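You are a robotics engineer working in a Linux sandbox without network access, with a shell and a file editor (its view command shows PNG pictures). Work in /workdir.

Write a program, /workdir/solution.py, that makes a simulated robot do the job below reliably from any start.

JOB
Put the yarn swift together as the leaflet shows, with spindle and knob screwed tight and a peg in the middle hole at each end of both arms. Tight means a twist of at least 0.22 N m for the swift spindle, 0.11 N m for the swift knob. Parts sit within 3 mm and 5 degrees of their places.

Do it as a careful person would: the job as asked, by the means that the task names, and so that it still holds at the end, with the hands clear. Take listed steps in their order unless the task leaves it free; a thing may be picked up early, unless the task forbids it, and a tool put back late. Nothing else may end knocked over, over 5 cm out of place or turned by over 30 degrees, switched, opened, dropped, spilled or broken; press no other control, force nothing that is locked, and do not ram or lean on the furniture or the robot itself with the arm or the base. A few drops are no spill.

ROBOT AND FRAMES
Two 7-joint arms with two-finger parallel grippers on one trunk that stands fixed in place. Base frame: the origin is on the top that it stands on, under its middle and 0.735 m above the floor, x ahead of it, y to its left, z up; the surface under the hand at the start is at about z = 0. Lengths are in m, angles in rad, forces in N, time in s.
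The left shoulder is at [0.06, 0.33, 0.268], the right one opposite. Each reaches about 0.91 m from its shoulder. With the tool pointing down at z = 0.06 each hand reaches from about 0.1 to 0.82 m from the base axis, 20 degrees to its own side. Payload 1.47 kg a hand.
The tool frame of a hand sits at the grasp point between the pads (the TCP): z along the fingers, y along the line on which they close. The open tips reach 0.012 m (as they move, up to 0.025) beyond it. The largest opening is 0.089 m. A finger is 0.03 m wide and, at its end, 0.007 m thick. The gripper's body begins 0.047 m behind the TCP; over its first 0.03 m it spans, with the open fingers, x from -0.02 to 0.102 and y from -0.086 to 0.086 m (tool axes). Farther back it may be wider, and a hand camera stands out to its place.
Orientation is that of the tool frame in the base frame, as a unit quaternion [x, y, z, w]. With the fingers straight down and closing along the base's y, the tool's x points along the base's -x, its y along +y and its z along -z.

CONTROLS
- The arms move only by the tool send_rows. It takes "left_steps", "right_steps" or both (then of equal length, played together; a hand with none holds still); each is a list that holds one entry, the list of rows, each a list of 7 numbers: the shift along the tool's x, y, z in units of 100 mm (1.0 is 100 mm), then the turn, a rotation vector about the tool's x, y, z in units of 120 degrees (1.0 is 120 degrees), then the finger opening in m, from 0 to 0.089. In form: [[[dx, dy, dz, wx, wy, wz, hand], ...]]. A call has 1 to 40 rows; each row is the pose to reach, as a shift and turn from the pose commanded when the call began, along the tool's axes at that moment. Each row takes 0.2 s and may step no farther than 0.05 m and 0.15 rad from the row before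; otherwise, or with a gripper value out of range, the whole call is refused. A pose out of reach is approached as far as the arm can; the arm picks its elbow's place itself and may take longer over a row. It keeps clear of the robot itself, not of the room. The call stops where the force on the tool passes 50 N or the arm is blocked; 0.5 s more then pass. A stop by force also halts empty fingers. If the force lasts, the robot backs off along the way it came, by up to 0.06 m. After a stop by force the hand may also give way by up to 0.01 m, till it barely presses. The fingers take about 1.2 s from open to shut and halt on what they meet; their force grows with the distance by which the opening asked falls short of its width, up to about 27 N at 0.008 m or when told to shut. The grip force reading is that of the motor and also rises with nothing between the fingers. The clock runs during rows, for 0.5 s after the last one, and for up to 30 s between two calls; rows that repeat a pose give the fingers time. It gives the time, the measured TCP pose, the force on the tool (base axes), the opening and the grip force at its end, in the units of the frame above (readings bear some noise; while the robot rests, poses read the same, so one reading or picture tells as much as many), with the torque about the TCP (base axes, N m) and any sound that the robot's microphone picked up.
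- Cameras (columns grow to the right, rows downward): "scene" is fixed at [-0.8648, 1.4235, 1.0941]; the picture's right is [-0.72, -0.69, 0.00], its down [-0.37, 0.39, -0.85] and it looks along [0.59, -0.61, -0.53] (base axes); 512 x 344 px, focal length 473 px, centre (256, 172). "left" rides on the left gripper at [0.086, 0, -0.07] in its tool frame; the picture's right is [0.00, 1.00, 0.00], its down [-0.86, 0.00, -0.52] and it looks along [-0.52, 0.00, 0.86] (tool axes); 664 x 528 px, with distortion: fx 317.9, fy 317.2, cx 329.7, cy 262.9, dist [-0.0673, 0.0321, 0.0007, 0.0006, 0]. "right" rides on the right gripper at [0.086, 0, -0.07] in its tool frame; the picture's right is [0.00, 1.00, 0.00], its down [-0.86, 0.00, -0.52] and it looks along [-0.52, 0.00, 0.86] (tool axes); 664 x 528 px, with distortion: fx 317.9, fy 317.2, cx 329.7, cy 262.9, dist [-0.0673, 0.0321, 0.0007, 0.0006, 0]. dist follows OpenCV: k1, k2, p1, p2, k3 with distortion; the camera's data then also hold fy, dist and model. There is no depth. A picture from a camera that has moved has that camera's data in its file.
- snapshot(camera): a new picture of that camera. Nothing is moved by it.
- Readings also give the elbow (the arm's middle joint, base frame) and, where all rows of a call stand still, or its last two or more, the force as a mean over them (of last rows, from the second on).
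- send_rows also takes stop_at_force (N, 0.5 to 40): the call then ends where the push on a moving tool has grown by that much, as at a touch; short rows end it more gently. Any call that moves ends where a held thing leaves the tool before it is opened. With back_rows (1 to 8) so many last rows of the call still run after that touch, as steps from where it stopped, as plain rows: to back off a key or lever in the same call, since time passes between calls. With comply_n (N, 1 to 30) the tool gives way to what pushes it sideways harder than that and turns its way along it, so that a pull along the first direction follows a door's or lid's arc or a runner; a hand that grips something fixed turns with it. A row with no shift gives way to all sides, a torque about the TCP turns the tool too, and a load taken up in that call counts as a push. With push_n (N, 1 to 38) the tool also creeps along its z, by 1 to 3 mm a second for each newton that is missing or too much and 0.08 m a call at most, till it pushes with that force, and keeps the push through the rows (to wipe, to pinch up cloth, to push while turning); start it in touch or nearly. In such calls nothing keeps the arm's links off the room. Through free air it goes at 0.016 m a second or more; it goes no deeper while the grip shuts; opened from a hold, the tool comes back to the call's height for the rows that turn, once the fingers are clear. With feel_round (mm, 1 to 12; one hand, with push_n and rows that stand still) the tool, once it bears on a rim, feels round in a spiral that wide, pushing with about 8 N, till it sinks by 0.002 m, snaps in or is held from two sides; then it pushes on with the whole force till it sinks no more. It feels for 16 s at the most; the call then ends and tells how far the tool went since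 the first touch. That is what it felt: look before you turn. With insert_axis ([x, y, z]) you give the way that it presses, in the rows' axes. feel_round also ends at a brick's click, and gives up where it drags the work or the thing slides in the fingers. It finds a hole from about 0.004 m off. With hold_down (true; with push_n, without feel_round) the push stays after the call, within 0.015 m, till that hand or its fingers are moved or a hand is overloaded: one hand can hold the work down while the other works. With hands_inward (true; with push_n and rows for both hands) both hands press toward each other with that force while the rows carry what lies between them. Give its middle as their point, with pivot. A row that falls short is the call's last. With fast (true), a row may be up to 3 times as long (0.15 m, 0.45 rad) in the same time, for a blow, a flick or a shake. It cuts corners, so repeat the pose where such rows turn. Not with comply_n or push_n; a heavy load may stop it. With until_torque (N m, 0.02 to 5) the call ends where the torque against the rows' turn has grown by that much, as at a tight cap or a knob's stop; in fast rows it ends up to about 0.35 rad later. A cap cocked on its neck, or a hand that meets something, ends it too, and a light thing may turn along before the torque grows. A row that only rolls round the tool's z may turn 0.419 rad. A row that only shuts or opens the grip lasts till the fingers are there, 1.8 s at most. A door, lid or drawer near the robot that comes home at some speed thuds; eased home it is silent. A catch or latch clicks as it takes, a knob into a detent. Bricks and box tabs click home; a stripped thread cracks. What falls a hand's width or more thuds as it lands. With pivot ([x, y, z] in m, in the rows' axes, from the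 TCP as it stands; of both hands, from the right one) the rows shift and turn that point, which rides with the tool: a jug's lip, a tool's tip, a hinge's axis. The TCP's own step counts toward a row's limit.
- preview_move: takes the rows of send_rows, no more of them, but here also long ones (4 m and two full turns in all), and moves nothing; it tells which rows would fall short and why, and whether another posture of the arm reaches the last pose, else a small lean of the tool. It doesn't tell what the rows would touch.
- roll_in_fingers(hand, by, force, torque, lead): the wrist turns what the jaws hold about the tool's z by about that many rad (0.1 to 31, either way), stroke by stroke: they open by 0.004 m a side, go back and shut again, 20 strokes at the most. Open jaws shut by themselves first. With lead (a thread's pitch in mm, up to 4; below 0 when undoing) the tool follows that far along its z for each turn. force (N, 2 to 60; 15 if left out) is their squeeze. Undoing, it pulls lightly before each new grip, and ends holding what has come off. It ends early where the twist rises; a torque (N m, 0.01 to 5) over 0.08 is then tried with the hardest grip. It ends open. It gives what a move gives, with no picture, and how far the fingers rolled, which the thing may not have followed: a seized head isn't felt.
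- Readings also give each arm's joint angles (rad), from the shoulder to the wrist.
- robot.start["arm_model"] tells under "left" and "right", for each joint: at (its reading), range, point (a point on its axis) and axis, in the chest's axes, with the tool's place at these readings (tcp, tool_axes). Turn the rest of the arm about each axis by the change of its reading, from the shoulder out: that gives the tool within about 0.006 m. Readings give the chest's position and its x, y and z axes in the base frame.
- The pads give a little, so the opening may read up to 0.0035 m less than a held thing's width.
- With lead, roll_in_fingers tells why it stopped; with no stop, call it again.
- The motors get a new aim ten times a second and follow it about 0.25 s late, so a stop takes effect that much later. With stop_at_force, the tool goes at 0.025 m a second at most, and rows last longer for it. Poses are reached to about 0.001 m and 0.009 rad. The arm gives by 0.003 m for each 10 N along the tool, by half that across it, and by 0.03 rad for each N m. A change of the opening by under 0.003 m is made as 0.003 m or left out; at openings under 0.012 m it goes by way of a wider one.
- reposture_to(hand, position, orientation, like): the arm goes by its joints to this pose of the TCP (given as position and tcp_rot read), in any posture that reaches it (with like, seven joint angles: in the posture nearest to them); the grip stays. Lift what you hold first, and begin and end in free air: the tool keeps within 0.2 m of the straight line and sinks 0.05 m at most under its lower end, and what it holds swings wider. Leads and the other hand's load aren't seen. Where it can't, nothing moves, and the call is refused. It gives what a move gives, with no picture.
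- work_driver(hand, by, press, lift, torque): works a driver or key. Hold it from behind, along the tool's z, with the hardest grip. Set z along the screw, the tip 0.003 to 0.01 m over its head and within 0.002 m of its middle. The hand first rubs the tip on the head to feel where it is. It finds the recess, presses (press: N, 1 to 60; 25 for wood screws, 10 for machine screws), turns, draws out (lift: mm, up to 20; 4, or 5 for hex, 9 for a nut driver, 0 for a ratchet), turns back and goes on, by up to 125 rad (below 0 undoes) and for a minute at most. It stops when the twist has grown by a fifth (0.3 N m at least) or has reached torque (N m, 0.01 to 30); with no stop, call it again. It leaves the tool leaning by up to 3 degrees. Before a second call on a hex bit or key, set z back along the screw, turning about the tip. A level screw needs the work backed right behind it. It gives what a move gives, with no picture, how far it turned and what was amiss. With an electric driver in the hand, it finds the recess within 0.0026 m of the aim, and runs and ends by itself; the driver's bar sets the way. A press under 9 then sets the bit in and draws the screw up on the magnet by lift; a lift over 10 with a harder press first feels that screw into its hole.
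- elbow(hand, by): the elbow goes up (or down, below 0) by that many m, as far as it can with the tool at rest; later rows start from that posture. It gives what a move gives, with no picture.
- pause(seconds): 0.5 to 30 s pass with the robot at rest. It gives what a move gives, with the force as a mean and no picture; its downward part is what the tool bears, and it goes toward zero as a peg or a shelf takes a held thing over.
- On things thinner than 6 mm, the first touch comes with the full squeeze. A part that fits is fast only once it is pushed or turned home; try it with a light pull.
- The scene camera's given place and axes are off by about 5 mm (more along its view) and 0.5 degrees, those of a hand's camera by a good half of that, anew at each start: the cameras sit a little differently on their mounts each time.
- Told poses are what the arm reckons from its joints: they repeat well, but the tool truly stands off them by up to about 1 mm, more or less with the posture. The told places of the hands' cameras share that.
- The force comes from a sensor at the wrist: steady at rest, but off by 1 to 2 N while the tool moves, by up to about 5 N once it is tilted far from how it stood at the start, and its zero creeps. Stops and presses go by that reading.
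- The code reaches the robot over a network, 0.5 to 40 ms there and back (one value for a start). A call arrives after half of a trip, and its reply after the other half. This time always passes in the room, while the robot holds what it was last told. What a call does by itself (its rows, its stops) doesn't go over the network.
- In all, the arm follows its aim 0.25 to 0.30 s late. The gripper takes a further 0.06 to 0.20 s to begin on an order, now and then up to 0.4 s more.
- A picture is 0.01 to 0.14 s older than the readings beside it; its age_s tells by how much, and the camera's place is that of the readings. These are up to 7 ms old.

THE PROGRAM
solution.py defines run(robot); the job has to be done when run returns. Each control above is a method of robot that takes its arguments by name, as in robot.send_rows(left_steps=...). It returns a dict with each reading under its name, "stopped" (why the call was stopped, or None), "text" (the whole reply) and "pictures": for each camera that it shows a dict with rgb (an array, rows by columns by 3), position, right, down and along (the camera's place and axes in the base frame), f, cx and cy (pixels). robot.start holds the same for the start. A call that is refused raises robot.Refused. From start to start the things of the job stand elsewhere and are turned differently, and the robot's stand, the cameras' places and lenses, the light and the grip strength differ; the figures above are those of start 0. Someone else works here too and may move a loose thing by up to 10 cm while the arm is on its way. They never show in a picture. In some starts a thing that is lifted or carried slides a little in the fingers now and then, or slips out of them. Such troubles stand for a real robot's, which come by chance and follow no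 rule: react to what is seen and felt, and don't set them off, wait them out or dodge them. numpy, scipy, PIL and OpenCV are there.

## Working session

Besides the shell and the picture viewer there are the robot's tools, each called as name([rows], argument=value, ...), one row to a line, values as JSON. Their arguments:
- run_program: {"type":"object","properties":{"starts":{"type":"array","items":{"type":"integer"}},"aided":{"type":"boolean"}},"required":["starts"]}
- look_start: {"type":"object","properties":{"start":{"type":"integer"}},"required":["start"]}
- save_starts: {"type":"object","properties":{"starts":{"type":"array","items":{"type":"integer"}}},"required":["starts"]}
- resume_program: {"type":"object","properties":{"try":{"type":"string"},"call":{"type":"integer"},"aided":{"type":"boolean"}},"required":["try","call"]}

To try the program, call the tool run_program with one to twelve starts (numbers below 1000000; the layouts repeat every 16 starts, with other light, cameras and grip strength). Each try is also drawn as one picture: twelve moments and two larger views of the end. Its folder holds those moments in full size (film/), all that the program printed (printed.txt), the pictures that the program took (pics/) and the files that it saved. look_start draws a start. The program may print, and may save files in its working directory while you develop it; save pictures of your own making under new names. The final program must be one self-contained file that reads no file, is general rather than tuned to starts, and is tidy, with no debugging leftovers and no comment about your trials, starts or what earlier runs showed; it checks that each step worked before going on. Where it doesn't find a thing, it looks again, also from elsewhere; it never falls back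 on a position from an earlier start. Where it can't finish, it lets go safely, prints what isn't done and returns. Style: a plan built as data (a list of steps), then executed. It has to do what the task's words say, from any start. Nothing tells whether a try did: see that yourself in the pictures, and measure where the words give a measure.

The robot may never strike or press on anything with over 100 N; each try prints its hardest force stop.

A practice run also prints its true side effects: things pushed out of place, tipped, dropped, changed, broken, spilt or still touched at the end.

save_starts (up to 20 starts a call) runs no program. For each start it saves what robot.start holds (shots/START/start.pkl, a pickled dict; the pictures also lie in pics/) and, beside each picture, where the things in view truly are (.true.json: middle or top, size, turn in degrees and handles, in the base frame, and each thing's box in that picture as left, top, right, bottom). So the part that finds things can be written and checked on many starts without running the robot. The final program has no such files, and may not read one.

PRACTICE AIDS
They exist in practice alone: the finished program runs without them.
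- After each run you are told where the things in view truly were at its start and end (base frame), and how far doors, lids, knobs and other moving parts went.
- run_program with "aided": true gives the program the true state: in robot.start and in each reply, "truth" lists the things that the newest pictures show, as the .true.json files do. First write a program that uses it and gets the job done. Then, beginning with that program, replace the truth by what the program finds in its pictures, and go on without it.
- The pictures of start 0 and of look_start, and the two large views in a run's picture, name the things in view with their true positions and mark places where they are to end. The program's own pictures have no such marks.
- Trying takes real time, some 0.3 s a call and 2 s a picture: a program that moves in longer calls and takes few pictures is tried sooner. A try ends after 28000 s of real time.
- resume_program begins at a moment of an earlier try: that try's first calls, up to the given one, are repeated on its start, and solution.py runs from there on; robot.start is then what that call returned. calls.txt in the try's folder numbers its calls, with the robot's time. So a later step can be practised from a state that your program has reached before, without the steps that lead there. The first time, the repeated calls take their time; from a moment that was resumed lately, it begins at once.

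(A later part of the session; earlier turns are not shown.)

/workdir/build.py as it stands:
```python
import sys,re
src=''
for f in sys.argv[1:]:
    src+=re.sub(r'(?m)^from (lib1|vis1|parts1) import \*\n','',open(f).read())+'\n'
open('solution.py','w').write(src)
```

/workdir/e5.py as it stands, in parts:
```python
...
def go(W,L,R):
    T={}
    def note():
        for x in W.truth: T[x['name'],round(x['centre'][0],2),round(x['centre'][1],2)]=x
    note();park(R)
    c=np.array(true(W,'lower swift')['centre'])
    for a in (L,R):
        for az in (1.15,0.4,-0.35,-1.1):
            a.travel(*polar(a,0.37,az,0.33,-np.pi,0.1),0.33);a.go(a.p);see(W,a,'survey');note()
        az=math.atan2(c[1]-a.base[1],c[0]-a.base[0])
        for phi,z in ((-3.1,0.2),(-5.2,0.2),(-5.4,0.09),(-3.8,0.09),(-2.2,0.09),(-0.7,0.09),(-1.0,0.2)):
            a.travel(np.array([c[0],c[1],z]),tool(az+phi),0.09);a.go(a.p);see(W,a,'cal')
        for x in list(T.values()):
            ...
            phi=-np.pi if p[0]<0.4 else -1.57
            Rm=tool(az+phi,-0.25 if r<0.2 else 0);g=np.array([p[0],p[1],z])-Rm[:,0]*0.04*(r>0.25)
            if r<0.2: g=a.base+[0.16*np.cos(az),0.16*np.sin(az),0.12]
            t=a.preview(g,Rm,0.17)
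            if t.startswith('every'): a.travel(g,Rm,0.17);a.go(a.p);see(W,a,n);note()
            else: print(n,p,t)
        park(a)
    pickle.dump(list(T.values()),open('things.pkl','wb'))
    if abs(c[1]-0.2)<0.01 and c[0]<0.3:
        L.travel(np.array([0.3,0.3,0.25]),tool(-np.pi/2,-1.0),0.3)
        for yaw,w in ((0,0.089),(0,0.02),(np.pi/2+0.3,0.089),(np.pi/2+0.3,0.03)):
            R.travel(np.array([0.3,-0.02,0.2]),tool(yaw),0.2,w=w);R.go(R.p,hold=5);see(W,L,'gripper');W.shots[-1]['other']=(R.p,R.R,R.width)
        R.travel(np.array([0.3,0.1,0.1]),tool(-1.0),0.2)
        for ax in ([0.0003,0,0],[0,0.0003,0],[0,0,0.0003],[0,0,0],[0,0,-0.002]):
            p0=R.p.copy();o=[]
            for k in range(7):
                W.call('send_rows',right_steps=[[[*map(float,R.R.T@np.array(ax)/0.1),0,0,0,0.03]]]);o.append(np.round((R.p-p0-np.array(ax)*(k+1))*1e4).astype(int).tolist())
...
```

run_program(starts=[0,15], aided=true)

```text
start 0: the program crashed; ended at 8 s after 2 calls; force stops 0; side effects: none; picture: runs/009_start0/film.png
truly, at the start (base frame, m): upper swift foot middle [0.28, 0.614, 0.019], turned -106.0 degrees; bearing ring middle [0.094, 0.521, 0.004], turned 94.0 degrees; bearing ring middle [0.038, 0.538, 0.004], turned -152.0 degrees; swift arm middle [0.394, 0.492, 0.018], turned -84.0 degrees; swift arm middle [0.405, -0.045, 0.018], turned -90.0 degrees; swift peg middle [0.29, -0.06, 0.062], turned -90.0 degrees; swift peg middle [0.29, -0.108, 0.062], turned -90.0 degrees; swift peg middle [0.29, -0.156, 0.062], turned -90.0 degrees; swift peg middle [0.29, -0.204, 0.062], turned -90.0 degrees; swift spindle middle [0.211, 0.286, 0.026], turned -87.0 degrees; swift knob middle [0.232, -0.086, 0.021], turned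 -77.0 degrees; yarn swift leaflet middle [0.569, 0.268, 0.133], turned -90.0 degrees; lower swift foot middle [0.29, 0.2, 0.02], turned -90.0 degrees; green work board middle [0.29, 0.2, 0.014], turned -90.0 degrees
truly, at the end (base frame, m): upper swift foot middle [0.28, 0.614, 0.019], turned -106.0 degrees; bearing ring middle [0.094, 0.521, 0.004], turned 94.0 degrees; bearing ring middle [0.038, 0.538, 0.004], turned -152.0 degrees; swift arm middle [0.394, 0.492, 0.018], turned -84.0 degrees; swift arm middle [0.405, -0.045, 0.018], turned -90.0 degrees; swift peg middle [0.29, -0.06, 0.062], turned -90.0 degrees; swift peg middle [0.29, -0.108, 0.062], turned -90.0 degrees; swift peg middle [0.29, -0.156, 0.062], turned -90.0 degrees; swift peg middle [0.29, -0.204, 0.062], turned -90.0 degrees; swift spindle middle [0.211, 0.286, 0.026], turned -87.0 degrees; swift knob middle [0.232, -0.086, 0.021], turned -77.0 degrees
Traceback (most recent call last):
  File "solution.py", line 278, in run
    try: go(W,L,R)
         ~~^^^^^^^
  File "solution.py", line 289, in go
    c=np.array(true(W,'lower swift')['centre'])
               ~~~~^^^^^^^^^^^^^^^^^
  File "solution.py", line 263, in true
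    return t[0]
           ~^^^
IndexError: list index out of range

start 15: the program ran to its end; ended at 129 s after 107 calls; force stops 0; side effects: none; picture: runs/009_start15/film.png
truly, at the start (base frame, m): upper swift foot middle [0.354, 0.211, 0.02], turned -73.0 degrees; bearing ring middle [0.059, 0.249, 0.004], turned 169.0 degrees; bearing ring middle [0.24, 0.366, 0.013], turned 83.0 degrees; swift arm middle [0.455, 0.195, 0.018], turned -90.0 degrees; swift arm middle [0.455, -0.295, 0.018], turned -90.0 degrees; swift peg middle [0.34, -0.31, 0.062], turned -90.0 degrees; swift peg middle [0.34, -0.358, 0.062], turned -90.0 degrees; swift peg middle [0.34, -0.406, 0.062], turned -90.0 degrees; swift peg middle [0.34, -0.454, 0.062], turned -90.0 degrees; swift spindle middle [0.233, -0.01, 0.026], turned 3.0 degrees; swift knob middle [0.298, -0.361, 0.021], turned 79.0 degrees; yarn swift leaflet middle [0.608, -0.074, 0.133], turned -90.0 degrees; lower swift foot middle [0.34, -0.05, 0.02], turned -90.0 degrees; green work board middle [0.34, -0.05, 0.014], turned -90.0 degrees
truly, at the end (base frame, m): upper swift foot middle [0.354, 0.211, 0.02], turned -73.0 degrees; bearing ring middle [0.059, 0.249, 0.004], turned 169.0 degrees; bearing ring middle [0.24, 0.366, 0.013], turned 83.0 degrees; swift arm middle [0.455, 0.195, 0.018], turned -90.0 degrees; swift arm middle [0.455, -0.295, 0.018], turned -90.0 degrees; swift peg middle [0.34, -0.31, 0.062], turned -90.0 degrees; swift peg middle [0.34, -0.358, 0.062], turned -90.0 degrees; swift peg middle [0.34, -0.406, 0.062], turned -90.0 degrees; swift peg middle [0.34, -0.454, 0.062], turned -90.0 degrees; swift spindle middle [0.233, -0.01, 0.026], turned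 3.0 degrees; swift knob middle [0.298, -0.361, 0.021], turned 79.0 degrees
```

```bash
cd /workdir; ls runs; du -sh runs; df -h . | tail -1
```

```text
002_start0
003_start0
004_start15
005_start8
006_start8
007_start8
008_start8
009_start0
009_start15
211M	runs
/dev/vda        252G  1.7G   80G   3% /
```

```bash
cd /workdir; sed -i "s/    note();park(R)/    note();c=np.array(true(W,'lower swift')['centre']);park(R)/; /^    c=np.array(true(W,'lower swift')\['centre'\])$/d" e5.py; sed -i 's/if abs(c\[1\]-0.2)<0.01 and c\[0\]<0.3:/if abs(c[1]-0.2)<0.01 and c[0]<0.3 and robot.start["left_position"][0]<0.1:/' e5.py; python3 build.py lib1.py vis1.py parts1.py e5.py
```

```text
(no output)
```

run_program(starts=[0,3,9,12], aided=true)

```text
start 0: the program crashed; ended at 125 s after 108 calls; force stops 0; side effects: none; picture: runs/010_start0/film.png
truly, at the start (base frame, m): upper swift foot middle [0.28, 0.614, 0.019], turned -106.0 degrees; bearing ring middle [0.094, 0.521, 0.004], turned 94.0 degrees; bearing ring middle [0.038, 0.538, 0.004], turned -152.0 degrees; swift arm middle [0.394, 0.492, 0.018], turned -84.0 degrees; swift arm middle [0.405, -0.045, 0.018], turned -90.0 degrees; swift peg middle [0.29, -0.06, 0.062], turned -90.0 degrees; swift peg middle [0.29, -0.108, 0.062], turned -90.0 degrees; swift peg middle [0.29, -0.156, 0.062], turned -90.0 degrees; swift peg middle [0.29, -0.204, 0.062], turned -90.0 degrees; swift spindle middle [0.211, 0.286, 0.026], turned -87.0 degrees; swift knob middle [0.232, -0.086, 0.021], turned -77.0 degrees; yarn swift leaflet middle [0.569, 0.268, 0.133], turned -90.0 degrees; lower swift foot middle [0.29, 0.2, 0.02], turned -90.0 degrees; green work board middle [0.29, 0.2, 0.014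], turned -90.0 degrees
truly, at the end (base frame, m): upper swift foot middle [0.28, 0.614, 0.019], turned -106.0 degrees; bearing ring middle [0.094, 0.521, 0.004], turned 94.0 degrees; bearing ring middle [0.038, 0.538, 0.004], turned -152.0 degrees; swift arm middle [0.394, 0.492, 0.018], turned -84.0 degrees; swift arm middle [0.405, -0.045, 0.018], turned -90.0 degrees; swift peg middle [0.29, -0.06, 0.062], turned -90.0 degrees; swift peg middle [0.29, -0.108, 0.062], turned -90.0 degrees; swift peg middle [0.29, -0.156, 0.062], turned -90.0 degrees; swift peg middle [0.29, -0.204, 0.062], turned -90.0 degrees; swift spindle middle [0.211, 0.286, 0.026], turned -87.0 degrees; swift knob middle [0.232, -0.086, 0.021], turned -77.0 degrees
Traceback (most recent call last):
  File "solution.py", line 278, in run
    try: go(W,L,R)
         ~~^^^^^^^
  File "solution.py", line 310, in go
    if abs(c[1]-0.2)<0.01 and c[0]<0.3 and robot.start["left_position"][0]<0.1:
                                           ^^^^^
NameError: name 'robot' is not defined

start 3: the program ran to its end; ended at 125 s after 107 calls; force stops 0; side effects: none; picture: runs/010_start3/film.png
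truly, at the start (base frame, m): upper swift foot middle [0.298, 0.387, 0.018], turned -85.0 degrees; bearing ring middle [0.199, 0.237, 0.013], turned -158.0 degrees; bearing ring middle [0.185, 0.288, 0.011], turned -176.0 degrees; swift arm middle [0.455, 0.195, 0.018], turned -90.0 degrees; swift arm middle [0.455, -0.295, 0.018], turned -90.0 degrees; swift peg middle [0.34, -0.31, 0.062], turned -90.0 degrees; swift peg middle [0.34, -0.358, 0.062], turned -90.0 degrees; swift peg middle [0.34, -0.406, 0.062], turned -90.0 degrees; swift peg middle [0.34, -0.454, 0.062], turned -90.0 degrees; swift spindle middle [0.28, 0.114, 0.026], turned -1.0 degrees; swift knob middle [0.26, -0.351, 0.021], turned 46.0 degrees; yarn swift leaflet middle [0.61, -0.085, 0.133], turned -88.0 degrees; lower swift foot middle [0.34, -0.05, 0.02], turned -90.0 degrees; green work board middle [0.34, -0.05, 0.014], turned -90.0 degrees
truly, at the end (base frame, m): upper swift foot middle [0.298, 0.387, 0.018], turned -85.0 degrees; bearing ring middle [0.199, 0.237, 0.013], turned -158.0 degrees; bearing ring middle [0.185, 0.288, 0.011], turned -176.0 degrees; swift arm middle [0.455, 0.195, 0.018], turned -90.0 degrees; swift arm middle [0.455, -0.295, 0.018], turned -90.0 degrees; swift peg middle [0.34, -0.31, 0.062], turned -90.0 degrees; swift peg middle [0.34, -0.358, 0.062], turned -90.0 degrees; swift peg middle [0.34, -0.406, 0.062], turned -90.0 degrees; swift peg middle [0.34, -0.454, 0.062], turned -90.0 degrees; swift spindle middle [0.28, 0.114, 0.026], turned -1.0 degrees; swift knob middle [0.26, -0.351, 0.021], turned 46.0 degrees

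start 9: the program ran to its end; ended at 125 s after 108 calls; force stops 0; side effects: none; picture: runs/010_start9/film.png
truly, at the start (base frame, m): upper swift foot middle [0.303, 0.525, 0.019], turned -63.0 degrees; bearing ring middle [0.187, 0.552, 0.012], turned 65.0 degrees; swift arm middle [0.455, 0.345, 0.018], turned -90.0 degrees; swift arm middle [0.455, -0.145, 0.018], turned -90.0 degrees; swift peg middle [0.34, -0.16, 0.062], turned -90.0 degrees; swift peg middle [0.34, -0.208, 0.062], turned -90.0 degrees; swift peg middle [0.34, -0.256, 0.062], turned -90.0 degrees; swift peg middle [0.34, -0.304, 0.062], turned -90.0 degrees; swift spindle middle [0.21, 0.281, 0.026], turned 82.0 degrees; swift knob middle [0.205, -0.187, 0.021], turned 47.0 degrees; yarn swift leaflet middle [0.623, 0.064, 0.133], turned -90.0 degrees; lower swift foot middle [0.34, 0.1, 0.02], turned -90.0 degrees; green work board middle [0.34, 0.1, 0.014], turned -90.0 degrees
truly, at the end (base frame, m): upper swift foot middle [0.303, 0.525, 0.019], turned -63.0 degrees; bearing ring middle [0.112, 0.441, 0.004], turned 94.0 degrees; bearing ring middle [0.187, 0.552, 0.012], turned 65.0 degrees; swift arm middle [0.455, 0.345, 0.018], turned -90.0 degrees; swift arm middle [0.455, -0.145, 0.018], turned -90.0 degrees; swift peg middle [0.34, -0.16, 0.062], turned -90.0 degrees; swift peg middle [0.34, -0.208, 0.062], turned -90.0 degrees; swift peg middle [0.34, -0.256, 0.062], turned -90.0 degrees; swift peg middle [0.34, -0.304, 0.062], turned -90.0 degrees; swift spindle middle [0.21, 0.281, 0.026], turned 82.0 degrees; swift knob middle [0.205, -0.187, 0.021], turned 47.0 degrees

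start 12: the program ran to its end; ended at 121 s after 108 calls; force stops 0; side effects: none; picture: runs/010_start12/film.png
truly, at the start (base frame, m): upper swift foot middle [0.214, -0.04, 0.019], turned 130.0 degrees; bearing ring middle [0.175, 0.173, 0.008], turned -121.0 degrees; bearing ring middle [0.127, 0.239, 0.004], turned -175.0 degrees; swift arm middle [0.43, 0.209, 0.018], turned 98.0 degrees; swift arm middle [0.455, -0.395, 0.018], turned -90.0 degrees; swift peg middle [0.34, -0.41, 0.062], turned -90.0 degrees; swift peg middle [0.34, -0.458, 0.062], turned -90.0 degrees; swift peg middle [0.34, -0.506, 0.062], turned -90.0 degrees; swift peg middle [0.34, -0.554, 0.062], turned -90.0 degrees; swift spindle middle [0.293, 0.193, 0.026], turned 8.0 degrees; swift knob middle [0.18, -0.432, 0.017], turned -91.0 degrees; yarn swift leaflet middle [0.614, -0.172, 0.133], turned -89.0 degrees; lower swift foot middle [0.34, -0.15, 0.02], turned -90.0 degrees; green work board middle [0.34, -0.15, 0.014], turned -90.0 degrees
truly, at the end (base frame, m): upper swift foot middle [0.214, -0.04, 0.019], turned 130.0 degrees; bearing ring middle [0.175, 0.173, 0.008], turned -121.0 degrees; bearing ring middle [0.127, 0.239, 0.004], turned -175.0 degrees; swift arm middle [0.43, 0.209, 0.018], turned 98.0 degrees; swift arm middle [0.455, -0.395, 0.018], turned -90.0 degrees; swift peg middle [0.34, -0.41, 0.062], turned -90.0 degrees; swift peg middle [0.34, -0.458, 0.062], turned -90.0 degrees; swift peg middle [0.34, -0.506, 0.062], turned -90.0 degrees; swift peg middle [0.34, -0.554, 0.062], turned -90.0 degrees; swift spindle middle [0.308, 0.121, 0.026], turned 2.0 degrees; swift knob middle [0.18, -0.432, 0.017], turned -91.0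 degrees
```

```bash
cd /workdir; ls runs; cat runs/010*/printed.txt | cut -c1-250
```

```text
002_start0
003_start0
004_start15
005_start8
006_start8
007_start8
008_start8
009_start0
009_start15
010_start0
010_start12
010_start3
010_start9
Traceback (most recent call last):
  File "solution.py", line 278, in run
    try: go(W,L,R)
         ~~^^^^^^^
  File "solution.py", line 310, in go
    if abs(c[1]-0.2)<0.01 and c[0]<0.3 and robot.start["left_position"][0]<0.1:
                                           ^^^^^
NameError: name 'robot' is not defined
```

```bash
cd /workdir && ls && cat lib1.py
```

```text
build.py
e1.py
e2.py
e3.py
e4.py
e5.py
lib0.py
lib1.py
mont.py
parts1.py
pics
runs
shots
solution.py
start0
t1.py
t2.py
t3.py
t4.py
tab.py
vis1.py
import math, pickle
import numpy as np
from scipy.spatial.transform import Rotation as Rot
DOWN=np.diag([-1.,1,-1]); UP=np.array([0,0,1.])
def rv(v): return Rot.from_rotvec(v).as_matrix()
def Rz(a): return rv([0,0,a])
def Ry(a): return rv([0,a,0])
def Rx(a): return rv([a,0,0])
def wrap(a): return (a+np.pi)%(2*np.pi)-np.pi
def tool(yaw,pitch=0): return Rz(yaw)@Ry(pitch)@DOWN
def tips(w): return np.interp(w,[0,0.03,0.04,0.05,0.07,0.089],[0.025,0.025,0.024,0.0229,0.0186,0.0121])
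class Arm:
    def __init__(s,w,side):
        s.world=w;s.robot=w.robot;s.side=side
        s.base=np.array([0.06,0.33 if side=='left' else -0.33,0]); s.open=0.089
    def read(s,rep):
        k=s.side
        if k+'_position' not in rep: return
        s.p=np.array(rep[k+'_position']);s.R=Rot.from_quat(rep[k+'_tcp_rot']).as_matrix()
        s.q=np.array(rep[k+'_joint angles']);s.width=rep[k+'_width'];s.force=np.array(rep[k+'_wrist_force']);s.torque=np.array(rep[k+'_ft_torque'])
    def polar(s,p,R,near=-np.pi):
        d=p-s.base; az=math.atan2(d[1],d[0])
        z=R[:,2]; ax=np.cross(-UP,z); n=np.linalg.norm(ax)
        sw=ax/n*math.atan2(n,-z[2]) if n>1e-9 else np.zeros(3)
        F=rv(-sw)@R; yaw=math.atan2(-F[1,0],-F[0,0])
        phi=near+wrap(yaw-az-near)
        return np.array([math.hypot(d[0],d[1]),az,p[2],phi,*(Rz(-az)@sw)[:2]])
    def unpolar(s,c):
        A=Rz(c[1])
        return s.base+A@[c[0],0,c[2]], A@rv([c[4],c[5],0])@Rz(c[3])@DOWN
    def here(s):
        return s.polar(s.p,s.R,(s.q[6] if s.side=='left' else -s.q[6])-np.pi)
    def arc(s,c0,c1,step=0.045,turn=0.135):
        d=c1-c0
        n=max(1,math.ceil(np.linalg.norm([d[0],d[1]*max(c0[0],c1[0]),d[2]])/step),math.ceil((np.linalg.norm(d[4:])+abs(d[1]+d[3])+abs(d[1])*max(np.linalg.norm(c0[4:]),np.linalg.norm(c1[4:])))/turn))
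        return [s.unpolar(c0+d*k/n) for k in range(1,n+1)]
    def line(s,a,b,step=0.045,turn=0.135):
        r=Rot.from_matrix(a[1].T@b[1]).as_rotvec(); d=b[0]-a[0]
        n=max(1,math.ceil(np.linalg.norm(d)/step),math.ceil(np.linalg.norm(r)/turn))
        return [(a[0]+d*k/n,a[1]@rv(r*k/n)) for k in range(1,n+1)]
    def rows(s,poses,w):
        out=[];last=np.zeros(3)
        for p,R in poses:
            r=Rot.from_matrix(s.R.T@R).as_rotvec(); n=np.linalg.norm(r)
            if n>1e-6:
                alts=[r*(1+k*2*np.pi/n) for k in (-2,-1,0,1)]
                r=min(alts,key=lambda a:np.linalg.norm(a-last))
            last=r
            out.append([float(x) for x in (*(s.R.T@(p-s.p)/0.1),*(r/(2*np.pi/3)),w)])
        return out
    def play(s,poses,w=None,**kw):
        if w is not None: s.open=w
        for i in range(0,len(poses),22):
            rep=s.world.call('send_rows',**{s.side+'_steps':[s.rows(poses[i:i+22],s.open)]},**kw)
            if rep['stopped']: break
        return rep
    def play40(s,poses,w=None,**kw):
        if w is not None: s.open=w
        return s.world.call('send_rows',**{s.side+'_steps':[s.rows(poses,s.open)]},**kw)
    def go(s,p,R=None,w=None,step=0.045,hold=0,**kw):
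        R=s.R if R is None else R
        P=s.line((s.p,s.R),(np.array(p,float),R),step); P+=[P[-1]]*hold
        return s.play(P,w,**kw)
    def settle(s,p,R,n=2):
        for _ in range(n):
            if np.linalg.norm(s.p-p)<0.0003 and np.linalg.norm(Rot.from_matrix(s.R.T@R).as_rotvec())<0.004: break
            s.go(p,R)
    def route(s,p,R,z,step=0.045,turn=0.135):
        c0=s.here();c1=s.polar(np.array(p,float),R)
        a=c0.copy();a[2]=max(z,c0[2]);b=c1.copy();b[2]=max(z,c1[2])
        P=s.arc(c0,a,step,turn) if a[2]-c0[2]>0.002 else []
        P+=s.arc(a,b,step,turn)
        if b[2]-c1[2]>0.002: P+=s.arc(b,c1,step,turn)
        return P
    def travel(s,p,R,z=0.2,w=None):
        rep=s.play(s.route(p,R,z),w)
        e=np.linalg.norm(s.p-p)
        if e>0.004: print('SHORT',s.side,p,s.p,rep['text'][-300:])
        return rep
    def preview(s,p,R,z=0.2):
        return s.robot.preview_move(**{s.side+'_steps':[s.rows(s.route(p,R,z,0.1,0.35),s.open)]})['text']
    def grip(s,w):
        return s.play([(s.p,s.R)],w)
class World:
    def __init__(s,robot):
        s.robot=robot;s.L=Arm(s,'left');s.R=Arm(s,'right');s.shots=[];s.truth=None;s.read(robot.start)
    def read(s,rep):
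        s.L.read(rep);s.R.read(rep)
        if rep.get('truth'): s.truth=rep['truth']
    def call(s,name,**kw):
        rep=getattr(s.robot,name)(**kw);s.read(rep);return rep
    def snap(s,arm,tag=''):
        rep=s.call('snapshot',camera=arm.side)
        s.shots.append(dict(tag=tag,side=arm.side,pic=rep['pictures'][arm.side],p=arm.p,R=arm.R,w=arm.width,truth=rep.get('truth')))
        return rep
    def save(s,name='shots.pkl'): pickle.dump(s.shots,open(name,'wb'))
def extra(rep):
    return ' | '.join(l for l in rep['text'].split('\n') if not l.startswith(('left_','right_','chest','time','left joints','right joints')))
```

```bash
cd /workdir && cat vis1.py && cat parts1.py && cat build.py
```

```text
import cv2, itertools
from lib1 import *
from scipy.ndimage import map_coordinates
RED=(1.0,-1.2,0.0); PALE=(0.4,0.9,-0.6); WHITE=(0.0,0.1,0.9); BORE=(-0.4,-0.4,-0.2); STEEL=(0,0,0)
def box(x0,x1,y,z0,z1): return np.array(list(itertools.product((x0,x1),(-y,y),(z0,z1))))
def circle(r,z,x=0.0,n=36):
    a=np.arange(n)*2*np.pi/n
    return np.column_stack([x+r*np.cos(a),r*np.sin(a),np.full(n,z)])
def lathe(*prof): return np.vstack([circle(r,z) for r,z in prof])
class Shape:
    def __init__(s,solids,holes=()): s.solids=solids;s.holes=holes
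def bar(L,w,h,notch,up,paint,holes):
    z0,z1=(0,h/2) if up else (h/2,h)
    return Shape([(box(-L/2,-notch/2,w/2,0,h),paint),(box(notch/2,L/2,w/2,0,h),paint),(box(-L/2,L/2,w/2,z0,z1),paint)],holes)
class View:
    def __init__(s,pic,mount,p,R,w):
        s.img=cv2.GaussianBlur(pic['rgb'].astype(np.float32),(0,0),0.7)
        s.axes0=Rot.from_matrix(np.column_stack([pic['right'],pic['down'],pic['along']])).as_matrix();s.pos0=np.array(pic['position'])
        s.K=np.array([[pic['f'],0,pic['cx']],[0,pic.get('fy',pic['f']),pic['cy']],[0,0,1]]);s.dist=np.array(pic.get('dist',np.zeros(5)),float)
        s.mount=mount;s.p=p;s.R=R;s.w=w;s.place()
        s.free=s.gripper_mask()
    def place(s,mount=None):
        m=s.mount if mount is None else mount
        s.pos=s.pos0+s.axes0@m[:3];s.axes=s.axes0@rv(m[3:6])
    def flat(s,P):
        c=(P-s.pos)@s.axes
        return c[...,:2]/np.maximum(c[...,2:],0.01)
    def pixels(s,n):
        k1,k2,p1,p2,k3=s.dist;x,y=n[...,0],n[...,1];r=np.minimum(x*x+y*y,2.5);g=1+r*(k1+r*(k2+r*k3))
        return np.stack([s.K[0,0]*(x*g+2*p1*x*y+p2*(r+2*x*x))+s.K[0,2],s.K[1,1]*(y*g+p1*(r+2*y*y)+2*p2*x*y)+s.K[1,2]],-1)
    def project(s,P): return s.pixels(s.flat(P))
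    def at_height(s,uv,z):
        n=cv2.undistortPointsIter(np.array(uv,float).reshape(-1,1,2),s.K,s.dist,None,None,(3,30,1e-9)).reshape(-1,2)
        d=np.column_stack([n,np.ones(len(n))])@s.axes.T
        return s.pos+d*((z-s.pos[2])/d[:,2])[:,None]
    def gripper_mask(s):
        m=np.ones(s.img.shape[:2],np.uint8);t=tips(s.w);h=s.w/2
        for sg in (-1,1):
            finger=[(x*k,sg*y,z) for x in (-1,1) for k,y,z in ((0.010,h-0.0005,t+0.001),(0.010,h+0.009,t+0.001),(0.016,h-0.0005,t-0.018),(0.016,h-0.0005,t-0.05),(0.016,h+0.018,t-0.04))]
            link=[(x,sg*y,z) for x in (-0.018,0.018) for y,z in ((h+0.0,t-0.05),(h+0.022,t-0.036),(h+0.034,t-0.05),(0.0,-0.07),(0.075,-0.07),(0.085,-0.055))]
            for part in (finger,link):
                cv2.fillConvexPoly(m,cv2.convexHull(s.project(s.p+np.array(part)@s.R.T).round().astype(np.int32)),0)
        m=cv2.erode(m,np.ones((5,5),np.uint8));m[-45:]=0
        return m.astype(bool)
    def seen(s,uv):
        h,w=s.free.shape;u=uv[...,0].round().astype(int);v=uv[...,1].round().astype(int)
        return (u>1)&(u<w-2)&(v>1)&(v<h-2)&s.free[v.clip(0,h-1),u.clip(0,w-1)]
    def colours(s,uv):
        sh=uv.shape[:-1];m=uv.reshape(-1,uv.shape[-2],2).astype(np.float32)
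        return cv2.remap(s.img,m[...,0],m[...,1],cv2.INTER_LINEAR,borderMode=cv2.BORDER_REPLICATE).reshape(*sh,3)
class Body:
    def __init__(s,shape,p,R,slack):
        s.shape=shape;s.p0=np.array(p,float);s.R0=R;s.slack=np.array(slack,float);s.x=np.zeros(6)
    def pose(s,x=None):
        x=s.x if x is None else x
        return s.p0+s.R0@x[:3],s.R0@rv(x[3:])
    def world(s,P,x=None):
        p,R=s.pose(x);return p+P@R.T
def hull(n):
    i=cv2.convexHull((n*1000).astype(np.float32),returnPoints=False).ravel()
    a=n[i];d=np.roll(a,-1,0)-a;l=np.linalg.norm(d,axis=1)+1e-12
    out=np.column_stack([d[:,1],-d[:,0]])/l[:,None]
    if ((a-a.mean(0))*out).sum()<0: out=-out
    return i,l,out,(a*out).sum(1)
def outline(view,body,others=(),gap=5):
    """model points, outward image normals, paints"""
    f=view.K[0,0];hulls=[hull(view.flat(body.world(v))) for v,_ in body.shape.solids]
    cover=[hull(view.flat(v)) for v in others]
    P=[];N=[];C=[]
    def keep(pts,nrm,paint,hs):
        n=view.flat(body.world(pts))+nrm*1.5/f;ok=((body.world(pts)-view.pos)@view.axes[:,2]>0.02)
        for _,_,o,c in hs: ok&=(n@o.T-c).max(1)>0
        P.append(pts[ok]);N.append(nrm[ok]);C.append(np.tile(paint,(ok.sum(),1)))
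    for k,((v,paint),(i,l,out,_)) in enumerate(zip(body.shape.solids,hulls)):
        l=np.minimum(l,3);cum=np.concatenate([[0],np.cumsum(l)]);t=np.arange(gap/2/f,cum[-1],gap/f)
        e=np.searchsorted(cum,t)-1;a=((t-cum[e])/l[e])[:,None]
        keep(v[i[e]]*(1-a)+v[np.roll(i,-1)[e]]*a,out[e],paint,hulls[:k]+hulls[k+1:]+cover)
    for x,z,r in body.shape.holes:
        c=circle(r,z,x,20);n=view.flat(body.world(c));d=np.roll(n,-1,0)-np.roll(n,1,0)
        o=np.column_stack([d[:,1],-d[:,0]])/(np.linalg.norm(d,axis=1)[:,None]+1e-12)
        if ((n-n.mean(0))*o).sum()<0:o=-o
        keep(c,o,BORE,cover)
    return np.vstack(P),np.vstack(N),np.vstack(C)
def edges(view,uv,N,C,reach):
    t=np.arange(-reach-2,reach+2.01,0.5);T=np.column_stack([-N[:,1],N[:,0]])
    line=uv[:,None]+t[None,:,None]*N[:,None]
    col=sum(view.colours(line+k*T[:,None]) for k in (-1.2,0,1.2))/3
    d=col[:,:-2]-col[:,2:]
    g=np.where(C.any(1)[:,None],(d*C[:,None]).sum(2),np.linalg.norm(d,axis=2)*0.6)
    g=g*view.seen(line[:,1:-1]);t=t[1:-1]
    peak=np.zeros(g.shape,bool);peak[:,1:-1]=(g[:,1:-1]>=g[:,:-2])&(g[:,1:-1]>g[:,2:])&(g[:,:-2]!=0)&(g[:,2:]!=0)
    k=np.arange(len(t))+1;ci,co=col[:,np.maximum(k-3,0)]+4,col[:,np.minimum(k+3,len(t)+1)]+4
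    si,so=ci.sum(2,keepdims=True),co.sum(2,keepdims=True)
    step=np.linalg.norm(ci/si-co/so,axis=2)+0.08*np.abs(np.log(si/so))[...,0]
    score=np.where((C[:,0]<0)[:,None],g,step*np.sqrt(np.clip(g/12,0,1)))
    j=(score*peak*np.exp(-0.5*(t/(reach*0.9))**2)).argmax(1).clip(1,len(t)-2);r=np.arange(len(j))
    a,b,c=g[r,j-1],g[r,j],g[r,j+1]
    off=t[j]+0.25*(a-c)/np.minimum(a-2*b+c,-1e-6)
    return np.clip(off,-reach-1,reach+1),b*peak[r,j]
def fit(bodies,views,reaches=(10,6,4,2.5,2),mount=None,others=(),extra=None):
    nb=len(bodies)*6;n=nb+(6 if mount is not None else 0)
    for reach in reaches:
        sets=[]
        for v in views:
            for k,b in enumerate(bodies):
                P,N,C=outline(v,b,others);uv=v.project(b.world(P));ok=v.seen(uv)
                if ok.sum()<3: continue
                P,N,C,uv=P[ok],N[ok],C[ok],uv[ok]
                off,st=edges(v,uv,N,C,reach)
                J=np.zeros((len(P),n))
                for i in range(6):
                    J[:,6*k+i]=((v.project(b.world(P,b.x+np.eye(6)[i]*1e-5))-uv)*N).sum(1)/1e-5
                    if mount is not None:
                        v.place(mount+np.eye(6)[i]*1e-5);J[:,nb+i]=((v.project(b.world(P))-uv)*N).sum(1)/1e-5;v.place()
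                sets.append((J,off,st,v,k,uv,N,C,P))
        if not sets: return None
        J=np.vstack([s[0] for s in sets]);off=np.concatenate([s[1] for s in sets]);st=np.concatenate([s[2] for s in sets])
        w0=np.clip((st-2)/8,0,1)
        x=np.concatenate([b.x for b in bodies]+([mount] if mount is not None else []))
        sl=np.concatenate([b.slack for b in bodies]+([[0.004]*3+[0.008]*3] if mount is not None else []))
        d=np.zeros(n)
        for it in range(6):
            res=off-J@d;sc=max(0.6,reach/(1+it)/1.5)
            w=w0/(1+(res/sc)**2)**2/(2*sc)**2
            d=np.linalg.solve(J.T@(J*w[:,None])+np.diag(sl**-2.),J.T@(w*off)-x/sl**2)
        for k,b in enumerate(bodies): b.x=b.x+d[6*k:6*k+6]
        if mount is not None:
            mount+=d[nb:]
            for v in views: v.place()
    res=off-J@d
    return dict(sets=sets,res=res,good=(np.abs(res)<1.3)&(st>4),st=st)
def draw(view,bodies,others=(),scale=1):
    im=view.img.clip(0,255).astype(np.uint8).copy()
    e=view.free^cv2.erode(view.free.astype(np.uint8),np.ones((3,3),np.uint8)).astype(bool);im[e]=(0,255,255)
    im=cv2.resize(im,None,fx=scale,fy=scale,interpolation=cv2.INTER_CUBIC)
    for b in bodies:
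        P,N,C=outline(view,b,others,gap=4);uv=view.project(b.world(P))
        for u in uv[view.seen(uv)]: cv2.circle(im,tuple(((u+0.5)*scale-0.5).round().astype(int)),0 if scale<2 else 1,(0,0,255),-1)
    return im
def sheet(ims,out='pics/a.png',cols=3,scale=1):
    from PIL import Image
    h=max(i.shape[0] for i in ims);w=max(i.shape[1] for i in ims);W=np.zeros((h*((len(ims)+cols-1)//cols),w*cols,3),np.uint8)
    for k,i in enumerate(ims): W[h*(k//cols):h*(k//cols)+i.shape[0],w*(k%cols):w*(k%cols)+i.shape[1]]=i
    if scale!=1: W=cv2.resize(W,None,fx=scale,fy=scale,interpolation=cv2.INTER_AREA)
    Image.fromarray(W).save(out)
from vis1 import *
np.set_printoptions(precision=4,suppress=True,linewidth=160)
LF=bar(0.24,0.032,0.022,0.0324,True,RED,[(0,0.011,0.0038)])
UF=bar(0.24,0.032,0.022,0.0324,False,RED,[(0,0.022,0.0043)])
ph=[(sg*x,0.018,0.005) for sg in(-1,1) for x in (0.11,0.145,0.18)]
LA=bar(0.4,0.028,0.018,0.0284,True,PALE,[(0,0.009,0.0042)]+ph)
UA=bar(0.4,0.028,0.018,0.0284,False,PALE,[(0,0.018,0.0042)]+ph)
RING=Shape([(lathe((0.015,0),(0.015,0.008)),WHITE)],[(0,0.007,0.0043)])
KNOB=Shape([(lathe((0.0158,0),(0.0158,0.024)),RED)])
SP=Shape([(lathe((0.0155,0),(0.017,0.0015),(0.017,0.0245),(0.0155,0.026)),RED),(lathe((0.004,-0.016),(0.004,0)),STEEL),(lathe((0.004,0.026),(0.004,0.069)),STEEL)])
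PEG=Shape([(lathe((0.008,0),(0.008,0.08)),RED),(lathe((0.008,0.074),(0.01,0.08),(0.0085,0.085)),RED),(lathe((0.009,0),(0.009,0.004)),RED)])
FLAT=[0.01,0.01,0.001,0.005,0.005,0.1]
def ypr(R): return Rot.from_matrix(R).as_euler('ZYX',degrees=True)
MOUNT={'left':np.zeros(6),'right':np.zeros(6)}
def see(W,a,tag=''):
    rep=W.snap(a,tag);W.shots[-1]['mount']=MOUNT[a.side].copy()
    return View(rep['pictures'][a.side],MOUNT[a.side],a.p,a.R,a.width)
def true(W,name,pick=None):
    t=[x for x in W.truth if name in x['name'] and (pick is None or pick(x))]
    return t[0]
def show(W,*names):
    for x in W.truth:
        if any(n in x['name'] for n in names): print('   T',x['name'],x['centre'],x['yaw'],x['tilt'],{k:v for k,v in x.items() if k not in('name','centre','size','yaw','tilt','foot_top_z','box')} or '')
def say(tag,a,rep): print(tag,a.p,'w',a.width,'F',a.force,'T',a.torque,'t',rep['time'],extra(rep))
def calibrate(W,a,c):
    d=np.array(c)-a.base;az=math.atan2(d[1],d[0]);V=[]
    for phi,z,back in ((-0.6,0.2,0.03),(-1.6,0.1,0.0),(-3.1,0.1,0),(-4.6,0.1,-0.04)):
        Rm=tool(az+phi);a.travel(np.array([c[0],c[1],z])+Rm[:,0]*back,Rm,0.1);a.go(a.p);V.append(see(W,a,'cal'))
    b=Body(LF,c,Rz(-np.pi/2),FLAT);r=fit([b],V,(14,10,8,6,4,3,2,2),MOUNT[a.side])
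    print('cal',MOUNT[a.side],r['good'].mean(),r['res'][r['good']].std(),b.pose()[0],ypr(b.pose()[1]))
    return b
import sys,re
src=''
for f in sys.argv[1:]:
    src+=re.sub(r'(?m)^from (lib1|vis1|parts1) import \*\n','',open(f).read())+'\n'
open('solution.py','w').write(src)
```

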